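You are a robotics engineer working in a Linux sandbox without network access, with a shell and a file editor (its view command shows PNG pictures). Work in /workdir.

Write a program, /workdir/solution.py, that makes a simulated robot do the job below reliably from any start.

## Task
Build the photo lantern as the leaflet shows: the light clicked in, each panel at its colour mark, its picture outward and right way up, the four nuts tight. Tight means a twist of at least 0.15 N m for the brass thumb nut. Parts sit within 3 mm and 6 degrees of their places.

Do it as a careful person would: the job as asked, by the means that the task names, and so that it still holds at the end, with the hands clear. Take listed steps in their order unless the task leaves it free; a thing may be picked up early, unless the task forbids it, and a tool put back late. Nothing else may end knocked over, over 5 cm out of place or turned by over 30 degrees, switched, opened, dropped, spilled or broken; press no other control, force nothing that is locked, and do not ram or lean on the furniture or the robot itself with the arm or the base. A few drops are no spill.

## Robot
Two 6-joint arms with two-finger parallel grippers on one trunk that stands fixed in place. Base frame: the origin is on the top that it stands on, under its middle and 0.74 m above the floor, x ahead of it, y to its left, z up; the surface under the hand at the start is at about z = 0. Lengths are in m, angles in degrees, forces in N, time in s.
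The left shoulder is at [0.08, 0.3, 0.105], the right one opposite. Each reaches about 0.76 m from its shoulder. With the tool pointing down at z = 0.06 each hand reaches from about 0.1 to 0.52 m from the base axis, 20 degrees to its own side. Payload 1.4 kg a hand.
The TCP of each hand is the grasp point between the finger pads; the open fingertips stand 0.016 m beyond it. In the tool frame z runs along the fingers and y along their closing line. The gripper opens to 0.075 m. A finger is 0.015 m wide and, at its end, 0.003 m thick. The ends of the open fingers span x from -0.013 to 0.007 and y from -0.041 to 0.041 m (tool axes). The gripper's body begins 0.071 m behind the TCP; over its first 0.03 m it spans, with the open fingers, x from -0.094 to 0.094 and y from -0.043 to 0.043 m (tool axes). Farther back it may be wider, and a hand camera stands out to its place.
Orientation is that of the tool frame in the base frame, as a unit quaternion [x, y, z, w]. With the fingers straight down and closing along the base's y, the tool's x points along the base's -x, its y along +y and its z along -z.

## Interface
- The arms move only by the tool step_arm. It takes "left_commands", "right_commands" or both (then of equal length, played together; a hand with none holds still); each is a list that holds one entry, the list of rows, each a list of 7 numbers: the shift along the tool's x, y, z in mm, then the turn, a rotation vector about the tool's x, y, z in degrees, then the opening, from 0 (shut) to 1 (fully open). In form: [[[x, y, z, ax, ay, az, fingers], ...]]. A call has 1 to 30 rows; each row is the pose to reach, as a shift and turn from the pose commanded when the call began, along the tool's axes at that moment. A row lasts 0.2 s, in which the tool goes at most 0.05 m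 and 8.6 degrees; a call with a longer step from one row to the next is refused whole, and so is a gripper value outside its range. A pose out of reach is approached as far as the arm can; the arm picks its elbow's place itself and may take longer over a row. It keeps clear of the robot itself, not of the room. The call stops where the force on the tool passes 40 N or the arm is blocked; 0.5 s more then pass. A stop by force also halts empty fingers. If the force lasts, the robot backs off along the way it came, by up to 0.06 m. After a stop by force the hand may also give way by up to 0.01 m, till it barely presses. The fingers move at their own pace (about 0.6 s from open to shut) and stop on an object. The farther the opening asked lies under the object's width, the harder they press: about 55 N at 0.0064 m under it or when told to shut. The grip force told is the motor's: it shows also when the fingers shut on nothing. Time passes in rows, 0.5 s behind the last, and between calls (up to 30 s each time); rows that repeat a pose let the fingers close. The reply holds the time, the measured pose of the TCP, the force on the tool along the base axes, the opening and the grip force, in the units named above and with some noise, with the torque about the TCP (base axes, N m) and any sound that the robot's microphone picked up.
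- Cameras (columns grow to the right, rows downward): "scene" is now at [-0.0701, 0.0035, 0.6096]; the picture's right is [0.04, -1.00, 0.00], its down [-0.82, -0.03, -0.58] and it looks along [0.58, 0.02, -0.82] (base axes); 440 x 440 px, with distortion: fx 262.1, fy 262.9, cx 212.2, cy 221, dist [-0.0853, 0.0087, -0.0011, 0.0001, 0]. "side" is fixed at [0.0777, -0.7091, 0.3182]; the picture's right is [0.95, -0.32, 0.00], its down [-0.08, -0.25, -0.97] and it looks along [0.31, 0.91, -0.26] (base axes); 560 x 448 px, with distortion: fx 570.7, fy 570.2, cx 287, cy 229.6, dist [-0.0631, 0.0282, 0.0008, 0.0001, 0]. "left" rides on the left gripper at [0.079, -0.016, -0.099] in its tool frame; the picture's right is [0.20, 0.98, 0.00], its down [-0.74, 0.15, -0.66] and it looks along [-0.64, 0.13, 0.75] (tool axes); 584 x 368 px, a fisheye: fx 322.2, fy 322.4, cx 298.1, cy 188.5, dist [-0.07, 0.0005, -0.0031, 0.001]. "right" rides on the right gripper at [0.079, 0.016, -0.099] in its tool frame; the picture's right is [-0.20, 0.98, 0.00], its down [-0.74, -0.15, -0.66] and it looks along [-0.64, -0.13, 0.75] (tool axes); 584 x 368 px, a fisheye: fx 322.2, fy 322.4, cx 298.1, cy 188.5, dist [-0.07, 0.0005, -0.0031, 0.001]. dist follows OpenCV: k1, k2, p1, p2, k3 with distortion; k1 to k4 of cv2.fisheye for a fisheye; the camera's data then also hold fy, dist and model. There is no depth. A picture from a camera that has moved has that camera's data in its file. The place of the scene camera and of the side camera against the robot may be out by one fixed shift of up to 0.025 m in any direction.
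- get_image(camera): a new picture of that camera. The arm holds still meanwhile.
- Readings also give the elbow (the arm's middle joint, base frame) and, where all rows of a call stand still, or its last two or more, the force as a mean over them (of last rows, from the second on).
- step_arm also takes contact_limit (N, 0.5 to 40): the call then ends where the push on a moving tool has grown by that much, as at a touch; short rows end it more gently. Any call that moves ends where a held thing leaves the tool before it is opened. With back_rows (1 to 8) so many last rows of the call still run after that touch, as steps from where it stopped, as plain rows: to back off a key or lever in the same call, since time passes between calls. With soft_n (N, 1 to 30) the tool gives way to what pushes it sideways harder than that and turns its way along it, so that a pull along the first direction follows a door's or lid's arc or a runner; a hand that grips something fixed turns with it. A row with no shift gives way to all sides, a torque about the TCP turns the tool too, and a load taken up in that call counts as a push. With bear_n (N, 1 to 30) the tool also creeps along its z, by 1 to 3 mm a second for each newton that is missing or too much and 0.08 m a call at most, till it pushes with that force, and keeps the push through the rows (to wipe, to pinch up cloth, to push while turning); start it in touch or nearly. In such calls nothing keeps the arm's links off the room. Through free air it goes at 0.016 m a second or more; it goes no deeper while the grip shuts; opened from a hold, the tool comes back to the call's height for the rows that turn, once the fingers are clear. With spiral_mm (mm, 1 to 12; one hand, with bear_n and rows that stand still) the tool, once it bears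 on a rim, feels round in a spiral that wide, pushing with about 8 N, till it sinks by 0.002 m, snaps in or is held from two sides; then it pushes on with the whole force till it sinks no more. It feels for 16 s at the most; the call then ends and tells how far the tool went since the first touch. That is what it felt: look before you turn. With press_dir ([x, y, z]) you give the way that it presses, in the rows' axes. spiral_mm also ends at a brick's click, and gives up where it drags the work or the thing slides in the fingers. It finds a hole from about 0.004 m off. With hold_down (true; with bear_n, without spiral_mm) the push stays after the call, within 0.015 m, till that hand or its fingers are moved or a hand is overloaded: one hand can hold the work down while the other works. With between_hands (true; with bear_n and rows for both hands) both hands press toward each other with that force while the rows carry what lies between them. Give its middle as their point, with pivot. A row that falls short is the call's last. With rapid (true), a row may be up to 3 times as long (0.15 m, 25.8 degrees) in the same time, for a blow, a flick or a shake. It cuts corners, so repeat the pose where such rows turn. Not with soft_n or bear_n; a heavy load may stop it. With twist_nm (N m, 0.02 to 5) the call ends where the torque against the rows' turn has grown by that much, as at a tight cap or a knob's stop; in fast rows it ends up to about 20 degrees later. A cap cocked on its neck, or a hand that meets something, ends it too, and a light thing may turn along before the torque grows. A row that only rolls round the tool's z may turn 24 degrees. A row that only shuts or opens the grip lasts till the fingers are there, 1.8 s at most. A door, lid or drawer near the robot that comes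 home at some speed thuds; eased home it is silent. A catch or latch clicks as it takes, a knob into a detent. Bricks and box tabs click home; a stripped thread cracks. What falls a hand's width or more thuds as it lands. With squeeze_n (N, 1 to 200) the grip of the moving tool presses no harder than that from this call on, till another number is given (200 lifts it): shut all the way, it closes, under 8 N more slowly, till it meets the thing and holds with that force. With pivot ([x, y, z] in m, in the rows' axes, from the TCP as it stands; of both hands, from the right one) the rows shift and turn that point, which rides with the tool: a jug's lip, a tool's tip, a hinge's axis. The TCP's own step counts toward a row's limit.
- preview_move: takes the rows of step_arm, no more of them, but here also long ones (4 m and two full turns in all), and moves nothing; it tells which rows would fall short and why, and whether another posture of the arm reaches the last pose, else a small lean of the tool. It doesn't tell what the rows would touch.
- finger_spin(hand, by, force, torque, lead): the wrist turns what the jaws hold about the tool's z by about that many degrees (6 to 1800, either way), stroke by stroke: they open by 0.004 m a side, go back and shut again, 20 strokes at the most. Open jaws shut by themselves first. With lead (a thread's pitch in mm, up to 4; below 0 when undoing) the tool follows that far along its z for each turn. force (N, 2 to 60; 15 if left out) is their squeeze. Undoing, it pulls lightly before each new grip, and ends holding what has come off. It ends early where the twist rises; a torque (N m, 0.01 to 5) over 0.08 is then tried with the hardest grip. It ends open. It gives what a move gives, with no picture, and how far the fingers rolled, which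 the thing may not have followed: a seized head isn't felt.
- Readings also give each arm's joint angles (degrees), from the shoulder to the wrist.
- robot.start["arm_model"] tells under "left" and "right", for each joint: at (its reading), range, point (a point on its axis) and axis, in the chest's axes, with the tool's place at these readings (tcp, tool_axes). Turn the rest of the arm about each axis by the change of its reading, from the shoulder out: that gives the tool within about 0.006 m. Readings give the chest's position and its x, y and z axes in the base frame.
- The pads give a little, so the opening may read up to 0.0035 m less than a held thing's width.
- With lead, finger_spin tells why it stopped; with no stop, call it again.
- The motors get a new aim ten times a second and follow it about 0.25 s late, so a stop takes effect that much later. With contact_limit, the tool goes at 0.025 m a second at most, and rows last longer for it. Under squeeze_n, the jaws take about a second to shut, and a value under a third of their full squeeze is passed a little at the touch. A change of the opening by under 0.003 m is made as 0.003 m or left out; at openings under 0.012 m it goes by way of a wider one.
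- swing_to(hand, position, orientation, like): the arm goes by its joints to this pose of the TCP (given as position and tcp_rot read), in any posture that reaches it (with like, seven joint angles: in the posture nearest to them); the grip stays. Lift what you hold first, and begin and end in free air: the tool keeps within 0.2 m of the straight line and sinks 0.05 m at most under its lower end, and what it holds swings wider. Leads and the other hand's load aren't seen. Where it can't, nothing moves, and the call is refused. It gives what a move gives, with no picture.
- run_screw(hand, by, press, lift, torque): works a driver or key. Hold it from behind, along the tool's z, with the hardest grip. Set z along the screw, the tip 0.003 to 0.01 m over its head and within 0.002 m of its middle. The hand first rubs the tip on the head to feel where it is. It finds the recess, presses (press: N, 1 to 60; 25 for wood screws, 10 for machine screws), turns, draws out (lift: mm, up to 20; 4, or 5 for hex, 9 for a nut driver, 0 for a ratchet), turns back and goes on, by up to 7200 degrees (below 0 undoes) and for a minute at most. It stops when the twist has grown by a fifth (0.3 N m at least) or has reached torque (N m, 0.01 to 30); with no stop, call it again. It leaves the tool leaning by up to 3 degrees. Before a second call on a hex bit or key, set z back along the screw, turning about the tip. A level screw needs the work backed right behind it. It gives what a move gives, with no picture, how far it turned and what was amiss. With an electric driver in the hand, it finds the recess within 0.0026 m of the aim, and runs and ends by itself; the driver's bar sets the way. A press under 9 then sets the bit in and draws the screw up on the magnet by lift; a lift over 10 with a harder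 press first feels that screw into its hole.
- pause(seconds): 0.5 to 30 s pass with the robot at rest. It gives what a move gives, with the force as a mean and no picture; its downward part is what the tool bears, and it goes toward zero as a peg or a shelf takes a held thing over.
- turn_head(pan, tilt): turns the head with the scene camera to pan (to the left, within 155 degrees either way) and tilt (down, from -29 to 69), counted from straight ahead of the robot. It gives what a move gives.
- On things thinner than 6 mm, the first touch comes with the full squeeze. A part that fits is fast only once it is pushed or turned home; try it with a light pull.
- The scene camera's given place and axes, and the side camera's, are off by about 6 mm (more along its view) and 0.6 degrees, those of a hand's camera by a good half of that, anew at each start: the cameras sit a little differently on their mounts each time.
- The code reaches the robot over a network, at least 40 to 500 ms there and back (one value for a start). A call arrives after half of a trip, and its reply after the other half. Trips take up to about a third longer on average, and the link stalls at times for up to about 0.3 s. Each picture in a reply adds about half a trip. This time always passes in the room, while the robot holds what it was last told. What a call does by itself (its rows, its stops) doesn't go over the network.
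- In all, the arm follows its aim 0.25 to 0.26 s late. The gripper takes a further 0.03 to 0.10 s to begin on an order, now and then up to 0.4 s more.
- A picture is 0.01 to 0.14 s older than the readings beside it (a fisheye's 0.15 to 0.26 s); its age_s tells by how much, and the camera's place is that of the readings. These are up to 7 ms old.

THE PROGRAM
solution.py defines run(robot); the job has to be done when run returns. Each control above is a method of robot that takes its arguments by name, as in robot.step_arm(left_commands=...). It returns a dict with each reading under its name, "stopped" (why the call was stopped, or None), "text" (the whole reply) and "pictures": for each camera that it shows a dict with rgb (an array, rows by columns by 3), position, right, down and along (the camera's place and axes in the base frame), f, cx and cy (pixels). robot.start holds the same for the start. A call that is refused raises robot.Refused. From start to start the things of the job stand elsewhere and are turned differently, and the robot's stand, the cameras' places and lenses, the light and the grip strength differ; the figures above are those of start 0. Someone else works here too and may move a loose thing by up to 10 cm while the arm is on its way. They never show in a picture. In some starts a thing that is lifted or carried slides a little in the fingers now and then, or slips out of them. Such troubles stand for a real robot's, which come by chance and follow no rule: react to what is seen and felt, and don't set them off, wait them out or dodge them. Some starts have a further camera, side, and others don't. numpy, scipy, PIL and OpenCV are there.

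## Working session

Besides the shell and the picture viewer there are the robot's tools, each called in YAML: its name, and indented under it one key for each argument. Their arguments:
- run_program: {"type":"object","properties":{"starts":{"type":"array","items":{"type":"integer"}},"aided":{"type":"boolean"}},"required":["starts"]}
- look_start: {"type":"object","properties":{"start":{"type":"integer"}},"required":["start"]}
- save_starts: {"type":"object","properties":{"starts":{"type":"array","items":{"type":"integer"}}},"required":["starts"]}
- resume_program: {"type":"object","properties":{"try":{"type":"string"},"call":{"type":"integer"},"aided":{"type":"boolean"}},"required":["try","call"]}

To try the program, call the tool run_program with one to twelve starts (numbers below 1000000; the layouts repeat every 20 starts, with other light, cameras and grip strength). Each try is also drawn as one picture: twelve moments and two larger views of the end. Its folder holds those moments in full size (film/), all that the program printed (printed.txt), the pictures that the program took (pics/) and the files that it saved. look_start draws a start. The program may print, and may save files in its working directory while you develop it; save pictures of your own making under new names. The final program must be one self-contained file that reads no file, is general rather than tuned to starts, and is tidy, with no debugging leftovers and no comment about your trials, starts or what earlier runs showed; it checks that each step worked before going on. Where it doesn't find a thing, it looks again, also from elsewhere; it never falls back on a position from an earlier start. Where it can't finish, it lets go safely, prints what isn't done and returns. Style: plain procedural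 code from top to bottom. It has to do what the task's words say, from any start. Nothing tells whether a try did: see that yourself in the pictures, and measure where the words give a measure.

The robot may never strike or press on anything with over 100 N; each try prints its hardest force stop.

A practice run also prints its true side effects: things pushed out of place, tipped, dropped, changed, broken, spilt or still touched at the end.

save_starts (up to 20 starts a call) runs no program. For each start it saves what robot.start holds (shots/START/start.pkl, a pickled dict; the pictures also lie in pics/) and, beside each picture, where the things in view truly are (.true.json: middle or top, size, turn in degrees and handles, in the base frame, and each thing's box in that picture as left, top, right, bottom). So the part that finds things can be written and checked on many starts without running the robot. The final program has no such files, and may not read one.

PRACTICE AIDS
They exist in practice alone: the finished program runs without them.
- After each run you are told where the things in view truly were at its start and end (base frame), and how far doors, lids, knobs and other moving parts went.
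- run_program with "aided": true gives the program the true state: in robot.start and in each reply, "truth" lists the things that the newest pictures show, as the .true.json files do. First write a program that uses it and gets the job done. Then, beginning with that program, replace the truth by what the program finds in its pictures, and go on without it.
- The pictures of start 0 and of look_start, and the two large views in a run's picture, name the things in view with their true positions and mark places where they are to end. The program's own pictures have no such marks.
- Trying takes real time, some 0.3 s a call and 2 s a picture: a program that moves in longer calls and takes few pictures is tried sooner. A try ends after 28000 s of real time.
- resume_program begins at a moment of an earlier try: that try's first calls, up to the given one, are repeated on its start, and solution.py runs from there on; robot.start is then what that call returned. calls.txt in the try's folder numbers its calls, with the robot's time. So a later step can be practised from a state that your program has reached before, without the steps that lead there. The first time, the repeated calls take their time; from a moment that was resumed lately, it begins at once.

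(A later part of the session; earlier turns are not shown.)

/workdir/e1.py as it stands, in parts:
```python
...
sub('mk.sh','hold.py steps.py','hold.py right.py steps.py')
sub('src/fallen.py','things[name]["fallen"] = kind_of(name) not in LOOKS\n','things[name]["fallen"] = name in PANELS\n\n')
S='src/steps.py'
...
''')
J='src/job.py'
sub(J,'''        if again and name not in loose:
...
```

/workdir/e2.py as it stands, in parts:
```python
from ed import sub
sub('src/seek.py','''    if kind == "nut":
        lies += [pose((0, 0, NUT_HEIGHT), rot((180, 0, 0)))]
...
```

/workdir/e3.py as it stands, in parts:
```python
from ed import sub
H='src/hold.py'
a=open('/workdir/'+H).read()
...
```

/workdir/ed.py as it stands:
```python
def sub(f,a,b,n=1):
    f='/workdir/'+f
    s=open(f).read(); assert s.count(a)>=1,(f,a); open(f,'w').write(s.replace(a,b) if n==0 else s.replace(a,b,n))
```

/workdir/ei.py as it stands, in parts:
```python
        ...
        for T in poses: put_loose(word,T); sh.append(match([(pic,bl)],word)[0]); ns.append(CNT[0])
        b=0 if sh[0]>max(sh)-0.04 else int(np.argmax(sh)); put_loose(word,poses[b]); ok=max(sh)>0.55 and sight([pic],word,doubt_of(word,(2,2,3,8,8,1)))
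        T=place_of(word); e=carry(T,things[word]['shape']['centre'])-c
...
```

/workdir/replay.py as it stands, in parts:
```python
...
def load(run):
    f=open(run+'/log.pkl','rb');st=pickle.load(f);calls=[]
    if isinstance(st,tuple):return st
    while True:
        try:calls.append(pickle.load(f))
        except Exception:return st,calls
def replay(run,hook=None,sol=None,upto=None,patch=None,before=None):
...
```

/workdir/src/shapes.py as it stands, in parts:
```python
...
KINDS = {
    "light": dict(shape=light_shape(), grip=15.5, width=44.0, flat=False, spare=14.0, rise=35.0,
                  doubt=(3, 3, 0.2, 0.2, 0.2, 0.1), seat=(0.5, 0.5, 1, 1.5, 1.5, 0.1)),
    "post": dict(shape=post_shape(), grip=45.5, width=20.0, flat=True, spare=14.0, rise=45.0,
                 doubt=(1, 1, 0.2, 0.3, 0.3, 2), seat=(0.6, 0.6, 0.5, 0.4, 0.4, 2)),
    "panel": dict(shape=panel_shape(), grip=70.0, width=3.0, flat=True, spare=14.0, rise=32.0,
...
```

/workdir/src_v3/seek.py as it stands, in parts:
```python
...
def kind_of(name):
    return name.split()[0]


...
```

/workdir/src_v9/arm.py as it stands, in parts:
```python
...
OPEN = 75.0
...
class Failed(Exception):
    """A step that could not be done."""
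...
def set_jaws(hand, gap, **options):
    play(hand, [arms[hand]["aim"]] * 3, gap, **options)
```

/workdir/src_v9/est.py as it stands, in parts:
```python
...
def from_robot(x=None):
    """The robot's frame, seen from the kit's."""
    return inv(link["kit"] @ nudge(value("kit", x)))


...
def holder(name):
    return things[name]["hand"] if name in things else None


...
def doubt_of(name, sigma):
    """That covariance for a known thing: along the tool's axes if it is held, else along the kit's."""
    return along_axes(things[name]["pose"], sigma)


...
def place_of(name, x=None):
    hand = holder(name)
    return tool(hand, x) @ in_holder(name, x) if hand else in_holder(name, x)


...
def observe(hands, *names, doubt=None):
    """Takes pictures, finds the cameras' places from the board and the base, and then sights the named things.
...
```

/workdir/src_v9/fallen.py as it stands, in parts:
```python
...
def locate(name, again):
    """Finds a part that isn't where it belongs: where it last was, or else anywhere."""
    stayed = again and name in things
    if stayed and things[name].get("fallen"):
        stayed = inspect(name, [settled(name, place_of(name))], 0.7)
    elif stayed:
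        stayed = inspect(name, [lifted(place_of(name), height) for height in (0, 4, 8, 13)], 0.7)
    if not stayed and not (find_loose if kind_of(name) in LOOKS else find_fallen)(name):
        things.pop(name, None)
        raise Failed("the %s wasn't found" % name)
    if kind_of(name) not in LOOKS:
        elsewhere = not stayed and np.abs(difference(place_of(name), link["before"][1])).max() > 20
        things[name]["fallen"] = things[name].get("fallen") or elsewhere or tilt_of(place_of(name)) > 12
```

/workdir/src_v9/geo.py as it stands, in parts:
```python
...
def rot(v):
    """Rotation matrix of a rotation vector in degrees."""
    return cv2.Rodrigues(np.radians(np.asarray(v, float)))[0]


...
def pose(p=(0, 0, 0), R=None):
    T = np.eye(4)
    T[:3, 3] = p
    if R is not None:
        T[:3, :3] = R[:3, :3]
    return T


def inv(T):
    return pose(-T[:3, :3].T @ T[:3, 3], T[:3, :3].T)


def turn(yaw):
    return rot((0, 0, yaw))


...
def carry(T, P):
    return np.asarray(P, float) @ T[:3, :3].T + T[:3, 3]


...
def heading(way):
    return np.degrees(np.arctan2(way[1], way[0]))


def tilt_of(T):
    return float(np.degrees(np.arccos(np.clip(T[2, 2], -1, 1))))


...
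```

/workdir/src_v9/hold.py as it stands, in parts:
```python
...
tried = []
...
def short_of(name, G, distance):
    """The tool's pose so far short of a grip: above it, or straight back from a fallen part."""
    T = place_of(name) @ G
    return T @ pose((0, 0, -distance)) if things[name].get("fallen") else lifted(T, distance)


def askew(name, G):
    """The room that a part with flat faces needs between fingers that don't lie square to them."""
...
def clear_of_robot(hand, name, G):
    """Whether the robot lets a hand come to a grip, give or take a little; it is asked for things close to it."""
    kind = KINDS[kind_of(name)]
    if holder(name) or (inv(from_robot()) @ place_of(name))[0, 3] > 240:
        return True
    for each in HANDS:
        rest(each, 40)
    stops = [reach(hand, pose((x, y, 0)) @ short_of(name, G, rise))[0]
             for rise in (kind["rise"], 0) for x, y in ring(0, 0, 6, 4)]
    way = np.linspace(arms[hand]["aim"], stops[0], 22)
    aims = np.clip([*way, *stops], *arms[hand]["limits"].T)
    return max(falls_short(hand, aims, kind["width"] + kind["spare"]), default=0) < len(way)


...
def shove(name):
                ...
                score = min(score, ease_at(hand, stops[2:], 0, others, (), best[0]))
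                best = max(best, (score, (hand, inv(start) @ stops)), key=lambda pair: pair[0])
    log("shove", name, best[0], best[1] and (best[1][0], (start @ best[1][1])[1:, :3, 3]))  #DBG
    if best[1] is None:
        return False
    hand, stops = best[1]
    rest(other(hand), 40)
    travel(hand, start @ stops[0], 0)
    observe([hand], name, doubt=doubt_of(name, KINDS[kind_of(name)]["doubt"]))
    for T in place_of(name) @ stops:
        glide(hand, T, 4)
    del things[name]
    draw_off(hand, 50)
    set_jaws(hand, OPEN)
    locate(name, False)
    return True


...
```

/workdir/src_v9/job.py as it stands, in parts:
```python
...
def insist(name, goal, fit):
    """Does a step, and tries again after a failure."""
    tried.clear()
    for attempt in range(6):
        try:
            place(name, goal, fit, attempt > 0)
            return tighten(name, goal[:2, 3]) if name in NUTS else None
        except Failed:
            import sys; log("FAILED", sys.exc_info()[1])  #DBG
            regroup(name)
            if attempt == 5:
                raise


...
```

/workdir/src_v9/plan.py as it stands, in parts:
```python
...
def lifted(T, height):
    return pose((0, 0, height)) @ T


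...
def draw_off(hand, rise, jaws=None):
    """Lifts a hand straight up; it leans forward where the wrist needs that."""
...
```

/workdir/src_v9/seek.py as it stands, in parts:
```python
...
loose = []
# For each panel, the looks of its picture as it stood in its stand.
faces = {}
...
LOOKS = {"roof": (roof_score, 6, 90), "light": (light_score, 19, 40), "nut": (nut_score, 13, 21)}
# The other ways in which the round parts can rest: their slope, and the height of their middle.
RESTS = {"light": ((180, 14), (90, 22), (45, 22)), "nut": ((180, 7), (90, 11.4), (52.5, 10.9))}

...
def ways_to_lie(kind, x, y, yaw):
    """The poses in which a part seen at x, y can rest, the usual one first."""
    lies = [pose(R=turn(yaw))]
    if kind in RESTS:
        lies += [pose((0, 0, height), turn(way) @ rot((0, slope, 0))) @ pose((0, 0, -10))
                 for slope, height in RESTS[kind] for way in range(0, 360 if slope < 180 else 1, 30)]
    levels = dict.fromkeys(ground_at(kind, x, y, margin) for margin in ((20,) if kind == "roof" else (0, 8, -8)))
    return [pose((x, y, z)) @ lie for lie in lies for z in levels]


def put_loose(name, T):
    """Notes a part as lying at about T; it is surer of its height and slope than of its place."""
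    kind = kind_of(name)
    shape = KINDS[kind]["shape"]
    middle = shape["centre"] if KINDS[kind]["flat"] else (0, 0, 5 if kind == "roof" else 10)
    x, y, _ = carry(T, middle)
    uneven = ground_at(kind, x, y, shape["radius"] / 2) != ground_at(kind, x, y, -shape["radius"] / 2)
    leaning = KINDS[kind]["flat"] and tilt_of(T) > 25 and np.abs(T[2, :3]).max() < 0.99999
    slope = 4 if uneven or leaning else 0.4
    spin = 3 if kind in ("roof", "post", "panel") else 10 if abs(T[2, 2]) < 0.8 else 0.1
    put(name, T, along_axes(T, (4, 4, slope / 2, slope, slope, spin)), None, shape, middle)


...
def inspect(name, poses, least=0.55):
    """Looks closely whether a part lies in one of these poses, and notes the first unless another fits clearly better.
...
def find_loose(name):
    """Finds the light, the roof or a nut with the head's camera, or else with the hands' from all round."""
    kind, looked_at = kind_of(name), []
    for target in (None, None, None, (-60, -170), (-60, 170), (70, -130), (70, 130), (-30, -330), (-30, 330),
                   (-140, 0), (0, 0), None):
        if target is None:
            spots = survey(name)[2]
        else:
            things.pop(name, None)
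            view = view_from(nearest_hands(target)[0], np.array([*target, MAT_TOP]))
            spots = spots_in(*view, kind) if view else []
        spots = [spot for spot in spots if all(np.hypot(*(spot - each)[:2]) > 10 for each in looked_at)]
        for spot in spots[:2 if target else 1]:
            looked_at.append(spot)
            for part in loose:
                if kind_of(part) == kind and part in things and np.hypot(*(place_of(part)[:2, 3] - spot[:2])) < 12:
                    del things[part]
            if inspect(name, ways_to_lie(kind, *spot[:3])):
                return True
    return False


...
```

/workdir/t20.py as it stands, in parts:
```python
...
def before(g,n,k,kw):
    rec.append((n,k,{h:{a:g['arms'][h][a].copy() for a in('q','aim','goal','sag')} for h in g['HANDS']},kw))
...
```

```bash
cd /workdir && python3 - <<'E'
from ed import sub
sub('src/seek.py','''# For each panel, the looks''','''# The spots at which the part now in work was thought to be, and then wasn't.
misled = []
# For each panel, the looks''')
sub('src/seek.py','''# The other ways in which the round parts can rest: their slope, and the height of their middle.
RESTS = {"light": ((180, 14), (90, 22), (45, 22)), "nut": ((180, 7), (90, 11.4), (52.5, 10.9))}''','''# The other ways in which they can rest: their slope, and the height of a point 10 mm above their foot.
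RESTS = {"roof": ((8, 19), (16, 27), (0, 28)), "light": ((180, 14), (90, 22), (45, 22), (12, 14)),
         "nut": ((180, 7), (90, 11.4), (52.5, 10.9))}''')
sub('src/seek.py','''    lies = [pose(R=turn(yaw))]
    if kind in RESTS:
        lies += [pose((0, 0, height), turn(way) @ rot((0, slope, 0))) @ pose((0, 0, -10))
                 for slope, height in RESTS[kind] for way in range(0, 360 if slope < 180 else 1, 30)]
''','''    lies = [pose((0, 0, height), turn(way) @ rot((0, slope, 0)) @ turn(yaw - way)) @ pose((0, 0, -10))
            for slope, height in ((0, 10), *RESTS.get(kind, ())) for way in range(0, 360 if slope % 180 else 1, 30)]
''')
sub('src/seek.py','''    leaning = KINDS[kind]["flat"] and tilt_of(T) > 25 and np.abs(T[2, :3]).max() < 0.99999
''','''    leaning = tilt_of(T) > 25 and np.abs(T[2, :3]).max() < 0.99999 if KINDS[kind]["flat"] else 3 < tilt_of(T) < 25
''')
sub('src/seek.py','''    """Finds the light, the roof or a nut with the head's camera, or else with the hands' from all round."""
    kind, looked_at = kind_of(name), []
''','''    """Finds the light, the roof or a nut with the head's camera, or else with the hands' from all round.

    The spot where it was last thought to be gets another look, but not those that have misled before."""
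    kind, looked_at = kind_of(name), misled[:-1]
''')
sub('src/seek.py','''        spots = [spot for spot in spots if all(np.hypot(*(spot - each)[:2]) > 10 for each in looked_at)]''','''        spots = [spot for spot in spots + misled[-1:] if all(np.hypot(*(spot - each)[:2]) > 10 for each in looked_at)]''')
sub('src/fallen.py','''        stayed = inspect(name, [lifted(place_of(name), height) for height in (0, 4, 8, 13)], 0.7)
''','''        T = place_of(name)
        stayed = inspect(name, [lifted(T, height) for height in (0, 4, 8, 13)], 0.7)
        if not stayed:
            misled.append(np.r_[carry(T, (0, 0, 10))[:2], heading(T[:3, 0]), 0])
''')
sub('src/job.py','''    tried.clear()
''','''    tried.clear()
    misled.clear()
''')
sub('src/hold.py','''    observe([hand], name, doubt=doubt_of(name, KINDS[kind_of(name)]["doubt"]))
    for T in''','''    if not observe([hand], name, doubt=doubt_of(name, KINDS[kind_of(name)]["doubt"])):
        raise Failed("the %s wasn't where it had been" % name)
    for T in''')
E
grep -n "ways_to_lie\|RESTS" src/*.py fake*.py | grep -v exp; cat src/steps.py | sed -n 1,75p; sed -n '/def draw_off/,/^def [a-z_]*(.*):$/p' src/plan.py; sed -n '/def travel/,/^def rest/p' src/plan.py
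```

```text
src/hold.py:377:    if not inspect(name, ways_to_lie(kind_of(name), *middle[:2], yaw)):
src/seek.py:53:RESTS = {"roof": ((8, 19), (16, 27), (0, 28)), "light": ((180, 14), (90, 22), (45, 22), (12, 14)),
src/seek.py:64:def ways_to_lie(kind, x, y, yaw):
src/seek.py:67:            for slope, height in ((0, 10), *RESTS.get(kind, ())) for way in range(0, 360 if slope % 180 else 1, 30)]
src/seek.py:134:            put_loose(part, ways_to_lie(kind, *spot[:3])[0])
src/seek.py:200:            if inspect(name, ways_to_lie(kind, *spot[:3])):
fake2.py:21:        x,y=rng.uniform(-130,165),rng.uniform(-100,250)*(1 if kind=='post' else rng.choice([-1,1])); ways=ways_to_lie(kind,x,y,rng.uniform(0,360)); ways=[w@pose((0,0,10),rot((0,90,0)))@pose((0,0,-45.5)) for w in ways] if kind=='post' else ways; ways=[w for w in ways if tilt_of(w)>25]
fake4.py:26:        ways=ways_to_lie('nut',x,y,yaw)
# ---------------------------------------------------------------- the steps of the leaflet

def on_base(T, height=0.0):
    return place_of("base") @ lifted(T, height)


def back_off(name, T):
    """Lifts the held thing clear after a miss, which may have shifted the base."""
    glide(holder(name), holding(name, lifted(T, 9)))
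    loosen("base", BASE_PLAY)


def sits(name, goal, play=2.0):
    """Whether a part that was left at its goal is seen there, with both cameras or from other places."""
    if name not in things or holder(name) or np.hypot(*off_goal(name, on_base(goal))[:2]) > 6:
        return False
    middle = things[name]["shape"]["centre"]
    for hand in (None, *nearest_hands(goal[:3, 3])):
        put(name, on_base(goal), KINDS[kind_of(name)]["seat"], middle=middle)
        if hand:
            rest(other(hand))
            go_and_watch(hand, carry(on_base(goal), 1.7 * middle), [name])
        seen = observe([hand] if hand else HANDS, name, doubt=doubt_of(name, (0.1, 0.1, 8, 0.2, 0.2, 0.2)))
        off = difference(place_of(name), on_base(goal))
        log("PLACED", name, seen, off)  #DBG
        if seen and np.abs(off[:2]).max() < 2.5 and -play - 1 < off[2] < play and np.abs(off[3:5]).max() < 4:
            return True
    return False


def fit_light(name, goal):
    def grips_for(start):
        return [(hand, grip((0, 0, 15.5), yaw, lean), pose((0, 0, BASE_TOP), turn(end - yaw)))
                for lean in (15, 22, 30, 38) for hand in nearest_hands(start[:3, 3]) for end in range(-180, 180, 15)
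                for yaw in bearing(hand, start[:3, 3]) + np.array([0, -40, 40]) - rvec(start)[2]
                if abs(wrap(end - bearing(hand, (0, 0)))) < 80]

    take(name, grips_for, 115, ("board", "base"))
    hand, goal = holder(name), things[name]["goal"]
    travel(hand, holding(name, on_base(goal, 115)))
    check_hold(name)
    sight([look(hand)], name, doubt_of(name, SLIDE))
    glide(hand, holding(name, on_base(goal, CARRY)))
    go_and_watch(other(hand), (0, 0, 45), [name, "base"])
    measure_held(name)
    if sink(name, lambda: on_base(goal, RING_TOP - BASE_TOP), [(0, 0, 0)], (0.5, 0.5), 5) < 0.9:
        wiggle(name, on_base(goal, -1), 2.5, 1.5)
    let_go(name, (1, 1, 1, 1, 1, 0.1), 22, 7)
    log("light", difference(place_of("light"), on_base(goal)))  #DBG
    click_light(hand, pose(on_base(goal, 25.5)[:3, 3], tool(hand)))


def click_light(hand, top):
    """Presses the top of the light with the shut fingers until it clicks."""
    top = top @ pose(-TIP)
    for _ in range(3):
        glide(hand, lifted(top, 14), jaws=6)
        learn_sag(hand)
        glide(hand, lifted(top, -3), 4)
        for force in (12, 19, 25, 30, 34):
            if link["snapped"] or np.linalg.norm(difference(tool(hand), top)[:3]) > 3 + force / 2:
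                break
            try:
                press(hand, TIP, force, 3)
            except Failed:
                break
            log("   press", force, difference(tool(hand), top), arms[hand]["force"])  #DBG
        ease(hand)
        if link["snapped"]:
            break
    glide(hand, lifted(top, 30), 8)
    draw_off(hand, 70, 40)
    loosen("base", BASE_PLAY)
    if not link["snapped"]:
        raise Failed("the light didn't click in")
def draw_off(hand, rise, jaws=None):
    """Lifts a hand straight up; it leans forward where the wrist needs that."""
    T = tool(hand)
    ahead = turn(bearing(hand, T[:3, 3]))
    path = [arms[hand]["goal"]]
    lean = 0.0
    for height in np.linspace(0, rise, int(rise / 8) + 2)[1:]:
        for lean in lean + np.arange(5) * 2.0:
            R = ahead @ rot((0, -lean, 0)) @ ahead.T @ T[:3, :3]
            q, margin = reach(hand, pose(T[:3, 3] + (0, 0, height), R), path[-1])
            if margin > 0.5:
                path.append(q)
                break
    follow(hand, path[1:] or path, jaws)


def route(hand, goal, gap):
def travel(hand, goal, jaws=None, make_way=True):
    """Through free air to a pose or to joint angles; the other arm is parked first if it is in the way."""
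    if np.ndim(goal) == 2:
        goal = need(hand, goal, reach(hand, goal)[0])
    come_clear(hand)
    gap = arms[hand]["gap"] if jaws is None else jaws
    try:
        path = route(hand, goal, gap)
    except Failed:
        if not make_way or load_of(other(hand)):
            raise
        log("   make way", hand)  #DBG
        rest(other(hand), 40, False)
        path = route(hand, goal, gap)
    follow(hand, path, jaws)
    learn_sag(hand)


def rest(hand, aside=0.0, make_way=True):
```

```bash
cd /workdir && export OMP_NUM_THREADS=1; sed -i 's/        if (d\[.n.\]+len(run))%2!=int(os.environ.get(.H.,0)): continue/        if "H" in os.environ and (d["n"]+len(run))%2!=int(os.environ["H"]): continue/; s/max(sh)-0.04/max(sh)-(0.04 if d["tried"] else 0.08)/' ei.py; python3 ei.py roof inspect | tr -d "',"; ls runs | awk -F_ '{print $1}' | uniq -c | tail -12 | tr '\n' ' '; for r in 031_start224 031_start230 031_start233 031_start236; do echo $r roof 545; done | timeout 500 xargs -P2 -L1 python3 di.py
```

```text
31221 468 find HERE l tilt 0 -> 0 h  e [ 0 -1  0] [8/156:0.92x142 8/186:0.92x142 8/216:0.92x142]
31221 491 find HERE l tilt 9 -> 9 h  e [-1 -1  0] [16/319:0.86x131 16/19:0.86x131 16/289:0.86x131]
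31221 498 find HERE r tilt 9 -> 9 h  e [1 1 0] [16/229:0.95x99 16/259:0.95x99 8/199:0.95x99]
31221 516 find none l tilt 9 -> -- []
31221 522 find none r tilt 9 -> -- []
31221 533 find HERE l tilt 9 -> -- []
31221 539 find HERE r tilt 9 -> -- []
31221 546 find none r tilt 9 -> -- []
31221 551 find none l tilt 9 -> -- []
31222 819 find HERE l tilt 0 -> 0 h  e [0 0 0] [0/295:0.94x147 8/295:0.94x147 8/25:0.94x147]
31222 843 find HERE l tilt 8 -> 9 h  e [ 1  0 -1] [16/68:0.91x138 16/98:0.91x138 8/38:0.91x138]
31222 848 find HERE r tilt 8 -> 8 h  e [ 2  0 -1] [16/98:0.93x135 8/218:0.93x135 8/128:0.93x135]
      4 020      13 021       6 022       8 023      12 024       4 025      12 026       1 027      12 028      12 029       2 030       8 031 031_start230 6
031_start224 10
031_start233 8
031_start236 8
```

```bash
cd /workdir && export OMP_NUM_THREADS=1; time python3 ei.py roof inspect | tr -d "'," | grep -v "^3122[12]"; (H=0 python3 ei.py light inspect > /tmp/e1.txt & H=1 python3 ei.py light inspect > /tmp/e2.txt; wait); sort -V /tmp/e1.txt /tmp/e2.txt > /tmp/e.txt; grep -E "tilt ([0-9]|11) " /tmp/e.txt | grep -v "none.*--" | grep -vE "tilt [0-9] -> [01] " | tr -d "'," | cut -c1-110; grep -c "none.*--" /tmp/e.txt; grep -cE "tilt [0-9] -> [01] " /tmp/e.txt; python3 ei.py light sight
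```

```text
31224 470 find HERE l tilt 0 -> 0 h  e [0 0 0] [8/335:0.96x150 8/125:0.96x150 8/185:0.96x150]
31224 493 loca HERE l tilt 0 -> 0 h  e [0 0 0] [0/282:0.89x140 0/282:0.89x140]
31230 508 find HERE l tilt 0 -> 0 h  e [0 0 0] [8/232:0.92x168 8/172:0.90x139 8/112:0.90x138]
31230 532 find HERE l tilt 3 -> 3 h  e [0 0 1] [8/311:0.92x144 8/281:0.92x144 8/131:0.92x144]
31230 538 find HERE r tilt 3 -> 3 h  e [0 0 0] [8/341:0.96x150 8/11:0.96x150 8/131:0.96x150]
31233 493 find HERE l tilt 0 -> 0 h  e [0 0 0] [8/285:0.89x140 8/45:0.89x140 8/195:0.89x140]
31233 513 loca HERE l tilt 0 -> 0 h  e [1 0 0] [0/215:0.91x143 0/215:0.89x140]
31236 497 find HERE l tilt 0 -> 0 h  e [0 0 0] [0/270:0.93x144 8/210:0.93x144 8/150:0.92x143]
31236 525 find HERE l tilt 4 -> 4 h  e [ 0 -1  0] [8/293:0.94x146 8/323:0.94x146 8/263:0.94x146]
233 52 loca HERE l tilt 0 -> -- [0/159:0.52x32]
2312 54 loca HERE r tilt 0 -> -- [0/309:0.55x28]
2316 53 find HERE r tilt 4 -> 4 h  e [ 0  0 -2] [12/338:0.93x63 12/308:0.90x61 12/8:0.88x60]
2319 49 find HERE r tilt 11 -> 11 h  e [ 1  2 -3] [12/10:0.92x46 12/40:0.90x45 12/70:0.88x44]
2319 52 find HERE l tilt 11 -> 10 h  e [-1 -1 -2] [12/280:0.95x60 12/310:0.94x60 12/250:0.94x59]
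2319 71 find HERE r tilt 11 -> 11 h  e [ 0 -1  0] [12/310:0.86x44 12/10:0.84x43 12/40:0.82x42]
2319 74 find HERE l tilt 11 -> 0 h  e [ 3 -2 -6] [0/340:0.64x34 12/40:0.63x33 12/100:0.54x27]
2319 79 loca HERE r tilt 11 -> 11 h  e [ 2 -1 -2] [0/189:0.57x29 0/189:0.55x28]
2319 83 loca HERE l tilt 11 -> -- [0/189:0.51x31]
2319 89 find HERE r tilt 11 -> 11 h  e [ 1  2 -3] [12/70:0.96x44 12/40:0.96x44 12/10:0.96x44]
2319 92 find HERE l tilt 11 -> 11 h  e [-1 -2 -2] [12/10:0.95x60 12/190:0.94x59 12/220:0.92x58]
2319 111 find HERE r tilt 11 -> 11 h  e [0 0 0] [12/310:0.90x47 12/40:0.90x46 12/10:0.90x46]
2319 114 find HERE l tilt 11 -> 6 h  e [ 0  0 -3] [12/100:0.69x33 12/340:0.65x35 0/340:0.65x33]
2319 120 loca HERE r tilt 11 -> -- [0/73:0.54x25 0/73:0.52x28]
2319 123 loca HERE l tilt 11 -> -- [0/73:0.50x29]
2319 129 find HERE r tilt 11 -> 11 h  e [ 1  1 -3] [12/310:0.96x46 12/340:0.96x46 12/10:0.96x46]
2319 133 loca HERE r tilt 11 -> 12 h  e [ 0  0 -1] [0/34:0.67x32 0/34:0.63x31 0/34:0.52x26]
2319 136 loca HERE l tilt 11 -> -- []
2319 142 find HERE r tilt 11 -> 10 h  e [ 1  1 -3] [12/10:0.96x44 12/250:0.94x44 12/280:0.93x43]
2319 145 find HERE l tilt 11 -> 11 h  e [ 0 -1 -2] [12/310:0.92x58 12/280:0.92x58 12/340:0.92x58]
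2319 163 find HERE r tilt 11 -> 11 h  e [ 1  0 -2] [12/10:0.88x46 12/340:0.88x45 12/310:0.86x44]
2319 171 loca HERE r tilt 11 -> -- [0/101:0.52x24 0/101:0.51x24 0/101:0.50x23]
2319 174 loca HERE l tilt 11 -> -- [0/101:0.50x31]
2319 180 find HERE r tilt 11 -> 10 h  e [ 1  1 -3] [12/40:0.98x50 12/100:0.98x50 12/280:0.96x50]
31236 99 loca HERE r tilt 0 -> -- [0/147:0.55x33]
101
30
upright free 85 old 0.63 new 0.67 fails 10 9 under .6 15 13
upright held 33 old 0.64 new 0.70 fails 1 0 under .6 10 2
side free 6 old 0.37 new 0.45 fails 2 2 under .6 5 3
side held 3 old 0.38 new 0.45 fails 1 1 under .6 2 2
flipped free 8 old 0.51 new 0.60 fails 1 0 under .6 7 4
flipped held 1 old 0.73 new 0.72 fails 0 0 under .6 0 0
real	0m25.433s
user	0m25.167s
sys	0m0.226s
```

```bash
cd /workdir && grep -E "^\[(29[3-9]|30[0-7])\]" -A1 runs/031_start227/log.txt | grep -v "^--" | grep -v "sight" | cut -c1-170 | head -30; python3 - <<'E'
import replay,numpy as np
st,calls=replay.load('runs/031_start227')
for i in range(298,307):
    c=calls[i]; r=c[2]; print(i+1,c[0],len(list(c[1].values())[0][0]) if c[0]=='step_arm' else '',r.get('right_position'),r.get('right_contact_force'),r.get('right_opening'),r.get('stopped'),[ (o['centre'],o.get('tilt')) for o in r.get('truth',[]) if 'base' in o['name']])
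E
sed -n '/^def come_clear/,/^def draw_off/p' src/plan.py; sed -n '/^def clearance/,/^def [a-z_]*(.*):$/p' src/plan.py; sed -n '/^def finger_shape/,/^def camera_shape/p' src/shapes.py
```

```text
[293]    inspect light 5 0.0 [0.63 0.   0.   0.  ]
[293] shove light 0.8445965944696433 ('right', array([[-14.7 , -77.54,  61.64],
       [  2.8 , -47.23,  61.64]]))
[293]    route left [0, 6] 0.12 0
[295]    route right [0, 6] 0.12 0
[298]    retake 1.952148480857116
[304]    come clear right
[305]    route right [0, 6] 0.12 0
[308]    scene 0.44798301486199577 [ 0.13 -0.   -0.25  0.    0.02 -0.07]
299 get_image  None None None None [([0.333, 0.03, 0.068], 0)]
300 step_arm 2 [0.3162, -0.0387, 0.1048] [1.2, -0.1, 0.1] 0.0 None [([0.333, 0.03, 0.068], 0)]
301 step_arm 10 [0.3148, -0.0388, 0.0698] [-0.3, -0.6, 1.0] 0.0 None [([0.333, 0.03, 0.068], 0)]
302 step_arm 10 [0.3337, -0.0088, 0.069] [-0.5, 0.4, 0.3] 0.0 None [([0.333, 0.03, 0.068], 0)]
303 step_arm 8 [0.3333, -0.0113, 0.119] [-0.1, -1.1, -0.5] 0.0 None [([0.333, 0.03, 0.068], 0)]
304 step_arm 3 [0.3331, -0.011, 0.1208] [-0.4, -0.3, -1.1] 0.0703 None [([0.334, 0.03, 0.069], 1)]
305 step_arm 4 [0.3286, -0.0171, 0.1312] [-0.6, -0.1, -3.9] 0.0703 None [([0.328, 0.023, 0.078], 3)]
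306 preview_move  None None None None [([0.328, 0.023, 0.078], 3)]
307 step_arm 22 [0.2357, -0.4515, 0.2487] [0.2, 0.2, -1.6] 0.0718 None [([0.286, -0.475, 0.2], 7)]
def come_clear(hand):
    """Lifts a hand straight up for as long as it, or what it holds, is within something."""
    around = {name: part for name, part in fixtures().items() if name not in BOUNDS}
    for _ in range(6):
        if clearance(hand, arms[hand]["goal"], arms[hand]["gap"], around) < min(
                0, clearance(hand, arms[hand]["goal"], arms[hand]["gap"], {})):
            log("   come clear", hand)  #DBG
            draw_off(hand, 20)


def travel(hand, goal, jaws=None, make_way=True):
    """Through free air to a pose or to joint angles; the other arm is parked first if it is in the way."""
    if np.ndim(goal) == 2:
        goal = need(hand, goal, reach(hand, goal)[0])
    come_clear(hand)
    gap = arms[hand]["gap"] if jaws is None else jaws
    try:
        path = route(hand, goal, gap)
    except Failed:
        if not make_way or load_of(other(hand)):
            raise
        log("   make way", hand)  #DBG
        rest(other(hand), 40, False)
        path = route(hand, goal, gap)
    follow(hand, path, jaws)
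    learn_sag(hand)


def rest(hand, aside=0.0, make_way=True):
    """Parks an arm high up, swung outward by at least so many degrees."""
    q = rest_joints(hand)
    q[0] = min(q[0] - aside, arms[hand]["goal"][0]) if np.abs(arms[hand]["goal"] - q)[1:].max() < 3 else q[0] - aside
    if np.abs(arms[hand]["goal"] - q).max() > 3:
        travel(hand, q, None, make_way)


def view_pose(hand, target, R, away, below=14.0, aside=0.0):
    """Tool pose with the axes R whose camera sees target so far away, and so many degrees off its axis."""
    way = rot((below, aside, 0)) @ (0, 0, 1)
    return pose(np.array(target, float) - R @ carry(mount_of(hand), way * away), R)


def in_view(hand, q, name):
    """The points of a thing's edges, in the kit's frame, that a hand's camera would see from the joint angles q."""
    parts = blockers_for(hand, q)
    shape, T = parts[name]
    seen = visible_pieces(link["robot"].start["pictures"][hand], shape, T, all_but(parts, name))
    return carry(tool_at(hand, q) @ mount_of(hand) @ T, seen[:, :3])


def go_and_watch(hand, target, names, later=(), distances=(170, 205, 240, 280, 330)):
    """Takes an empty hand to where its camera sees most of the named things near the point target.

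    Where it can't face them, it looks past them."""
    around = obstacles(hand, later)
    yaws = bearing(hand, target) + np.array([0, 30, -30, 60, -60])
    for asides in ((0,), (-30, 30)):
        views = []
        for aside, yaw, lean in product(asides, yaws, (14, 28, 42, 55, 66)):
            for away in distances:
                q, margin = reach(hand, view_pose(hand, target, facing(yaw, lean), away, 12, aside))
                if margin < 2 or clearance(hand, q, OPEN, around) < 16:
                    continue
                offs = [np.linalg.norm(in_view(hand, q, name) - target, axis=1) for name in names]
                shown = np.array([0.5 + (1 / (1 + (off / 40) ** 2)).sum() for off in offs])
                if len(offs[0]) >= 16:
                    views.append((-(150 / away) ** 2 * shown.prod() ** (1.5 / len(names)), yaw, lean, away, aside, q))
                break
        for view in sorted(views, key=lambda view: view[0])[:5]:
            log("   watch", hand, names, np.array(view[:5]))  #DBG
            with suppress(Failed):
                travel(hand, view[-1], OPEN, False)
                return True
    log("   NO VIEW", hand, names)  #DBG
    return False


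def clearance(hand, q, gap, around, close=(), load=True):
    """How far the arm and its load stay from the obstacles, up to 30 mm; those it works on count as 7 mm farther."""
    moving = arm_parts(hand, q, gap)
    moving += [(thing["shape"], moving[0][1] @ in_holder(name))
               for name, thing in things.items() if load and thing["hand"] == hand]
    carried = np.arange(len(moving)) >= 8
    centres = np.array([carry(T, shape["centre"]) for shape, T in moving])
    radii = np.array([shape["radius"] for shape, _ in moving])
    upper_arm = carry(from_robot(), np.linspace(*chain(hand, q)[1][1:3], 8))
    least = min(30, distance(carry(inv(moving[0][1]), upper_arm), CAMERAS[hand]) - 36)
    for name, (shape, T) in around.items():
        back = inv(T)
        extra = 7 if name in close else 0 if isinstance(name, str) else -30 if shape is JOINT else -12
        local = carry(back, centres)
        bounds = np.min([(local @ planes[:, :3].T + planes[:, 3]).max(1) for planes in shape["solids"]], 0) - radii
        extra += 30 * ((name == "robot") & carried)
        for k in np.nonzero(bounds + extra < least)[0]:
            part, between = moving[k][0], back @ moving[k][1]
            least = min(least, extra[k] + distance(carry(between, part["points"]), shape),
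                        extra[k] + distance(carry(inv(between), shape["points"]), part))
    return least


def joint_path(hand, q0, q1):
def finger_shape(side):
    """In the tool's axes, with its pad at y = 0."""
    shape = new_shape()
    rows = [*FINGER_PROFILE, (-50, -94, 3, 24), (-62, -94, 3, 25)]
    for part in (rows[:3], rows[2:5], rows[4:]):
        add_solid(shape, [(x, side * y, z) for z, far, pad, back in part
                          for x in (FINGER_FRONT, far) for y in (pad, back)])
    return shape


def wrist_shape():
    shape = new_shape()
    add_block(shape, rect(-44, 0, 50, 43), -87, -61)
    add_block(shape, ring(-44, 0, 32, 8), -200, -87)
    return shape


def camera_shape(y):
```

```bash
cd /workdir && python3 - <<'E'
from ed import sub
sub('src/hold.py','''    draw_off(hand, 50)
    set_jaws(hand, OPEN)
    locate''','''    draw_off(hand, 50)
    locate''')
sub('src/hold.py','''    if holder(name) or (inv(from_robot()) @ place_of(name))[0, 3] > 240:
        return True
''','''    T = inv(from_robot()) @ place_of(name)
    if holder(name) or T[0, 3] > 240 and carry(T @ G, (0, 0, -150))[0] > 170:
        return True
''')
E
cat src/right.py; sed -n '/^def follow/,/^def [a-z_]*(.*):$/p' src/arm.py
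```

```text
# ---------------------------------------------------------------- bringing a fallen post or panel the right way up

def middle_of(name):
    return pose(things[name]["shape"]["centre"])


def flips_of(name):
    """The four ways in which a post or a panel fills the same outline."""
    return [middle_of(name) @ pose(R=rot(half_turn)) @ inv(middle_of(name)) for half_turn in 180 * np.eye(4, 3)]


def note_flipped(name, flip):
    X = in_holder(name) @ flip
    put(name, X, along_axes(X, SLIDE / 7), holder(name), middle=carry(inv(X), PAD))


def edge_grips(name, edges, depth, tip=0.0):
    """Grips so deep over these edges of a panel (0 is its top, 2 its foot), with the fingers tipped off its plane."""
    return [middle_of(name) @ pose(R=rot((90 * k, 0, 0))) @ pose((0, along, (PANEL_HEIGHT / 2, 38.4)[k % 2] - depth))
            @ pose(R=facing(yaw, lean) @ rot((tip, 0, 0))) @ pose(-PAD)
            for lean in (0, 25, -25, 50, -50) for along in (0, 24, -24) for k in edges for yaw in (90, -90)
            if along * lean * yaw <= 0]


def cross_grips(name, places, shorts=(0,), roll=0.0):
    """Grips across a post, so far from its middle and so far short of its axis, rolled off its faces."""
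    return [middle_of(name) @ pose((0, 0, along), facing(side + roll, lean, spin)) @ pose(-PAD - (0, 0, short))
            for short in shorts for along in places for lean in (90, 70, 110, 50, 130, 25, 155)
            for side in range(0, 360, 90) for spin in (0, 180) if along * (lean - 90) < 600]


def fallen_grips(name):
    """Ways to take a post across, or a panel by an edge; it swings square to the fingers as it is lifted."""
    start = place_of(name)
    if name in POSTS:
        grips = [G for roll in (0, 20, -20, 40, -40) for G in cross_grips(name, (-28, 28, -12, 12), (0, 4, 8), roll)
                 if (start @ G)[2, 2] < -0.7]
    else:
        grips = [G for tip in (0, 15, -15, 30, -30, 45, -45) for G in edge_grips(name, range(4), 9, tip)
                 if (start @ G)[2, 2] < -0.45 and (start @ G)[2, 1] * tip >= 0]
    return [(hand, G, lifted(start, 30)) for G in grips for hand in nearest_hands(start[:3, 3])]


def meeting_point(height):
    return carry(from_robot(), (280, 0, height))


def likeness(name, pic, T, blockers):
    """How much the face of a panel at T in a camera looks as it did in its stand, up to 1."""
    uv, shown = face_in(pic, T, blockers)
    pattern = pattern_of(pic, uv)
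    return max([0.0] + [np.corrcoef(pattern[shown & known], before[shown & known])[0, 1]
                        for before, known in faces[name] if (shown & known).sum() > 300])


def orient(name):
    """Shows the held panel's faces to the other hand's camera, and learns where its picture's top is."""
    hand, spot, flips = holder(name), meeting_point(190), flips_of(name)
    scores = np.zeros(len(flips))
    for lean, spin in product((80, 65), (90, -90)):
        rest(other(hand))
        travel(hand, pose(spot, facing(bearing(hand, spot), lean, spin)) @ pose((0, 0, -40)))
        go_and_watch(other(hand), (place_of(name) @ middle_of(name))[:3, 3], [name])
        measure_held(name)
        pic, parts = look(other(hand)), blockers_for(other(hand))
        T, blockers = parts[name][1], all_but(parts, name)
        scores = np.maximum(scores, [likeness(name, pic, T @ flip, blockers) for flip in flips])
        log("orient", scores)  #DBG
        if scores.max() > max(0.5, np.sort(scores)[-2] + 0.15):
            return note_flipped(name, flips[scores.argmax()])
    raise Failed("the picture on the %s wasn't recognised" % name)


def hand_over(name, choices):
    """Passes the held part to the other hand, by the best of the choices (ease, grip, goal); False if it can't."""
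    giver, spot, kind = holder(name), meeting_point(250), KINDS[kind_of(name)]
    taker, around = other(giver), fixtures()
    gap, back = kind["width"] + kind["spare"], pose((0, 0, -kind["rise"] - 3))
    poses = np.array([pose(spot, R) for R in Rotation.random(2500, random_state=0).as_matrix()]) @ inv(middle_of(name))
    ahead = {hand: facing(bearing(hand, spot), 60)[:, 2] for hand in HANDS}
    best = (0.4, None)
    for most, G, goal in choices:
        comfort = np.minimum((poses @ G)[:, :3, 2] @ ahead[taker], holding(name, poses)[:, :3, 2] @ ahead[giver])
        for T in poses[np.argsort(-comfort)[:25]]:
            held, score = holding(name, T), most
            if score > best[0]:
                score = min(score, ease_at(giver, [held, held @ back], gap, around, (), best[0]))
            if score > best[0]:
                both = {**around, **dict(enumerate(arm_parts(giver, reach(giver, held)[0], gap)))}
                score = min(score, ease_at(taker, [T @ G, T @ G @ back], gap, both, (), best[0]))
            if score > best[0]:
                best = (score, (G, T, goal))
    log("hand over", giver, best[0], best[1] and (six(best[1][1]), best[1][0][:3, 3]))  #DBG
    if best[1] is None:
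        return False
    G, T, goal = best[1]
    rest(taker)
    travel(giver, holding(name, T))
    check_hold(name)
    observe(HANDS, name, doubt=doubt_of(name, SLIDE))
    pick(taker, name, G)
    things[name].update(goal=goal, fallen=goal is None)
    return True


def right_up(name, options, fall, close):
    """Picks a fallen part up, and passes it from hand to hand until it is held as one of the options has it."""
    kind = KINDS[kind_of(name)]
    if not holder(name):
        hand, G, _ = stray_grip(name, lambda: fallen_grips(name), 20)
        pick(hand, name, G)
    if name in PANELS:
        orient(name)
    for _ in range(4):
        if name in POSTS and carry(inv(in_holder(name)), PAD)[2] > POST_HEIGHT / 2:
            note_flipped(name, flips_of(name)[0])
        room = (kind["width"] + 12, fixtures(), close, 0.25)
        eases = [(ease_at(hand, [lifted(goal @ G, z) for z in (0, fall / 2, fall)], *room), G, goal)
                 for hand, G, goal in options if hand != holder(name)]
        if hand_over(name, [(0.25 + 0.75 * ease, G, goal) for ease, G, goal in eases if ease > 0.25]):
            return
        between = cross_grips(name, (34,)) if name in POSTS else edge_grips(name, (2, 1, 3), 14)
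        if not hand_over(name, [(1, G, None) for G in between]):
            break
    raise Failed("the %s couldn't be turned the right way up" % name)


def follow(hand, path, jaws=None):
    play(hand, in_rows(hand, arms[hand]["aim"], lead_along(hand, path + path[-1:])), jaws)


def learn_sag(hand, gain=0.6):
```

```bash
cd /workdir && cat src/exp42.py; cat src/exp22.py; cat mk.sh fk.sh; cat src/nuts.py
```

```text
# drop tests
import sys
_follow=follow
def follow(hand, path, jaws=None):
    load=load_of(hand); rng=DBG['rng']
    if load and len(path)>6 and sys._getframe(1).f_code.co_name=='travel' and sys._getframe(2).f_code.co_name in('bring','fit_light') and kind_of(load[0]) in DBG['drops'] and load[0] not in DBG.setdefault('dropped',[]):
        DBG['dropped'].append(load[0]); k=int(rng.uniform(.0,.9)*len(path))+1
        _follow(hand,path[:k],jaws); log('DROP',load[0],six(place_of(load[0])))
        set_jaws(hand,things[load[0]]['width']+6); set_jaws(hand,things[load[0]]['width']+6); set_jaws(hand,0)
        raise Failed('dropped')
    _follow(hand,path,jaws)
_insist=insist
def insist(name,goal,fit):
    try: _insist(name,goal,fit); log('RESULT',name,'ok')
    except Failed as e:
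        log('RESULT',name,'failed',e); stand_down(); things.pop(name,None)
        if name not in NUTS and 'post' not in DBG['drops'] and kind_of(name) not in DBG['drops'] or name=='roof': raise
_main=main
def main(robot):
    h=int(robot.start['pictures']['scene']['rgb'].sum())%9973
    DBG['rng']=np.random.default_rng(h); DBG['drops']=MODES[h%len(MODES)]; log('MODE',DBG['drops']); _main(robot)
MODES=[('light','roof','nut')]
def dev_steps(steps): return steps[1:9] if 'panel' in DBG['drops'] else steps if 'nut' in DBG['drops'] else steps[:5]
def tighten(name, rod): pass
# drop tests
import sys
_follow=follow
def follow(hand, path, jaws=None):
    load=load_of(hand); rng=DBG['rng']
    if load and len(path)>6 and sys._getframe(1).f_code.co_name=='travel' and sys._getframe(2).f_code.co_name in('bring','fit_light') and kind_of(load[0]) in DBG['drops'] and load[0] not in DBG.setdefault('dropped',[]):
        DBG['dropped'].append(load[0]); k=int(rng.uniform(.0,.9)*len(path))+1
        _follow(hand,path[:k],jaws); log('DROP',load[0],six(place_of(load[0])))
        set_jaws(hand,things[load[0]]['width']+6); set_jaws(hand,things[load[0]]['width']+6); set_jaws(hand,0)
        raise Failed('dropped')
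    _follow(hand,path,jaws)
_insist=insist
def insist(name,goal,fit):
    try: _insist(name,goal,fit); log('RESULT',name,'ok')
    except Failed as e:
        log('RESULT',name,'failed',e); stand_down(); things.pop(name,None)
        if name not in NUTS and 'post' not in DBG['drops'] and kind_of(name) not in DBG['drops'] or name=='roof': raise
_main=main
def main(robot):
    h=int(robot.start['pictures']['scene']['rgb'].sum())%9973
    DBG['rng']=np.random.default_rng(h); DBG['drops']=MODES[h%len(MODES)]; log('MODE',DBG['drops']); _main(robot)
MODES=[('post',)]
def dev_steps(steps): return steps[1:9] if 'panel' in DBG['drops'] else steps if 'nut' in DBG['drops'] else steps[:5]
#!/bin/bash
# mk.sh file... : dev build
cd /workdir/src; cat head.py geo.py fit.py shapes.py arm.py est.py plan.py find.py seek.py fallen.py hold.py right.py steps.py nuts.py $(ls job.py 2>/dev/null) dbg.py > ../solution.py; cd ..; [ -n "$1" ] && cat "$@" >> solution.py
true
#!/bin/bash
# fk.sh layouts...: dry runs, two at a time
export OMP_NUM_THREADS=1
printf '%s\n' "$@" | xargs -P2 -I{} sh -c "(timeout 400 python3 /workdir/fake.py {} 1 | head -2 | tr '\n' ' '; grep -E 'FAILED|grip|sweep|stand' /tmp/f{}/log.txt | sed -E 's/^\[[0-9]+\] //; s/(\.[0-9]{2})[0-9]+/\1/g; s/fingers.*//; s/grip //; s/(sweep \w+) \[ *(\S+) +(\S+) *\] \[ *(\S+).*/\1 \3 \2..\4/; s/ +/ /g' | tr '\n' '|'; echo) > /tmp/o{}.txt 2>&1"
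for n in "$@"; do echo "== $n $(cat /tmp/o$n.txt)"; done
# ---------------------------------------------------------------- the nuts

KNURL = np.array([0, 0, 14.0])
PITCH = 0.8
# The twist (N m) that a nut is given, well over the 0.15 that it needs.
TIGHT = 0.32
LANTERN = ("board", "base", "roof", *POSTS, *PANELS)


def at_rod(rod, height, yaw, lean):
    """The tool's pose with its pads on the knurl of a nut whose foot is at this height on a rod."""
    return on_base(pose((*rod, height))) @ grip(KNURL, yaw, lean)


def widest_sweep(hand, name, rod):
    """The stances (bearing, lean) of the longest clockwise stroke that a hand can make round a rod."""
    around = {key: part for key, part in fixtures().items() if key != name}
    best = []
    for lean in (24, 30, 18, 36, 42):
        sweep = []
        for yaw in bearing(hand, rod) + np.arange(75, -76, -10):
            free = ease_at(hand, [at_rod(rod, ROOF_TOP + 2, yaw, lean)], NUT_WIDTH + 10, around, LANTERN, 0.9) > 0.9
            sweep = sweep + [(yaw, lean)] if free else []
            best = max(best, sweep, key=len)
        if len(best) > 13:
            break
    return np.array(best)


def arc(hand, rod, height, first, last, step, near):
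    path = []
    for yaw, lean in np.linspace(first, last, int(np.linalg.norm(last - first) / step) + 2)[1:]:
        near = need(hand, at_rod(rod, height, yaw, lean), near)
        path.append(near)
    return path


def stance(hand):
    """The bearing and the lean of a hand's fingers."""
    T = tool_at(hand, arms[hand]["goal"])
    ahead = np.cross(T[:3, 1], (0, 0, 1))
    return np.array([heading(ahead), np.degrees(np.arctan2(T[:3, 2] @ ahead, -T[2, 2]))])


def stroke(hand, rod, height, first, last):
    """Opens the fingers, swings them back round the rod to first, grips and turns to last."""
    here = [arms[hand]["goal"]] * 2
    now = first + wrap(stance(hand) - first)
    back = arc(hand, rod, height, now, first, 17, here[0])
    forth = arc(hand, rod, height, first, last, 14, back[-1])
    jaws = [NUT_WIDTH + 10] * (len(here + back) + 1) + [NUT_WIDTH - 4.5] * (len(forth) + 2)
    play(hand, lead_along(hand, here + back + back[-1:] * 3 + forth), jaws, rapid=True)


def firm_stroke(hand, rod, first, last, twist):
    """Turns a nut in short steps with the hardest grip; True once it resists with this twist."""
    set_jaws(hand, NUT_WIDTH + 10)
    follow(hand, arc(hand, rod, ROOF_TOP, first + wrap(stance(hand) - first), first, 7, arms[hand]["goal"]))
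    set_jaws(hand, 0)
    for q in arc(hand, rod, ROOF_TOP, first, last, 5, arms[hand]["goal"]):
        follow(hand, [q])
        log_stroke(hand, "f")  #DBG
        if arms[hand]["torque"][2] > twist:
            return True
    return False


def set_nut(name, goal):
    """Sets a nut on its rod, collar down, and starts it on the thread."""
    entry, rod = ROD_TOP - ROOF_TOP, goal[:2, 3]

    def grips_for(start):
        return [(hand, grip(KNURL, yaw, lean), pose((*rod, ROOF_TOP), turn(bearing(hand, rod) + end - yaw)))
                for lean in (24, 30, 18, 36, 42, 12) for hand in nearest_hands(start[:3, 3])
                for end in (25, 0, 55) for yaw in bearing(hand, start[:3, 3]) + ASIDE - rvec(start)[2]]

    take(name, grips_for, entry + CARRY, (*LANTERN, "room"))
    hand, goal = holder(name), things[name]["goal"]
    turned = [reach(hand, holding(name, on_base(goal) @ pose(R=turn(-angle))))[0] for angle in (30, 60)]
    bring(name, on_base(goal), entry, ["base", "roof"], turned)
    loosen("base", BASE_PLAY)
    enter(name, lambda: on_base(goal, entry), [(0, 0, 0)], (0.6, 0.6), 7, 2, ["roof"])
    height = place_of(name)[2, 3]
    path = [arms[hand]["goal"]]
    for angle in range(6, 61, 6):
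        q, margin = reach(hand, holding(name, on_base(pose((*rod, height - 3), turn(-angle) @ goal[:3, :3]))), path[-1])
        if margin < 2:
            break
        path.append(q)
    follow(hand, path)
    let_go(name, np.ones(6), 26)


def nut_height(name, hand):
    """How far a nut on its rod stands over the roof, seen by the other hand's camera."""
    loosen(name, (0.2, 0.2, 0.7, 0.2, 0.2, 0.1))
    observe([other(hand)], name, "roof")
    log("   height", (inv(place_of("roof")) @ place_of(name))[2, 3] - ROOF_PLATE)  #DBG
    return (inv(place_of("roof")) @ place_of(name))[2, 3] - ROOF_PLATE


def tighten(name, rod):
    """Runs a nut down its rod, stroke by stroke, with the hand that turns it best."""
    near = min(HANDS, key=lambda hand: np.linalg.norm(tool(hand)[:2, 3] - rod))
    sweeps = {hand: widest_sweep(hand, name, rod) for hand in HANDS}
    hand = max(HANDS, key=lambda hand: len(sweeps[hand]) + 4.5 * (hand == near))
    if len(sweeps[hand]) < 5:
        raise Failed("there is no room to turn the %s" % name)
    first, last = sweeps[hand][[0, -1]]
    if hand != near:
        rest(near)
    height = place_of(name)[2, 3]
    travel(hand, at_rod(rod, height + 24, *(first + last) / 2), NUT_WIDTH + 22)
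    later = [reach(hand, at_rod(rod, ROOF_TOP, *between))[0] for between in np.linspace(first, last, 5)]
    go_and_watch(other(hand), np.array([*rod, height + 8]), [name, "roof"], later)
    observe(HANDS, name, "roof")
    for above in (10, 0):
        glide(hand, at_rod(rod, height + above, *(first + last) / 2), 6, NUT_WIDTH + 12)
        learn_sag(hand, 0.8)
    log("sweep", hand, first, last, nut_truth())  #DBG
    drop = PITCH * (first - last)[0] / 360
    twists = []
    for _ in range(6):
        for _ in range(int(max(nut_height(name, hand), 0) / drop + 1.3)):
            stroke(hand, rod, max(place_of(name)[2, 3] - 1.5, ROOF_TOP), first, last)
            twists.append(arms[hand]["torque"][2])
            things[name]["pose"] = lifted(things[name]["pose"], -min(drop, place_of(name)[2, 3] - ROOF_TOP))
        log("   twists", np.array(twists), nut_truth())  #DBG
        if nut_height(name, hand) < 0.7 and firm_stroke(hand, rod, first, last, np.median(twists[:8]) + TIGHT):
            break
    else:
        raise Failed("the %s didn't get tight" % name)
    ease(hand)
    set_jaws(hand, NUT_WIDTH + 12)
    draw_off(hand, 24)
    if not sits(name, pose((*rod, ROOF_TOP)), 1.8):
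        raise Failed("the %s isn't down on the roof" % name)
    after_tight(name)  #DBG
```

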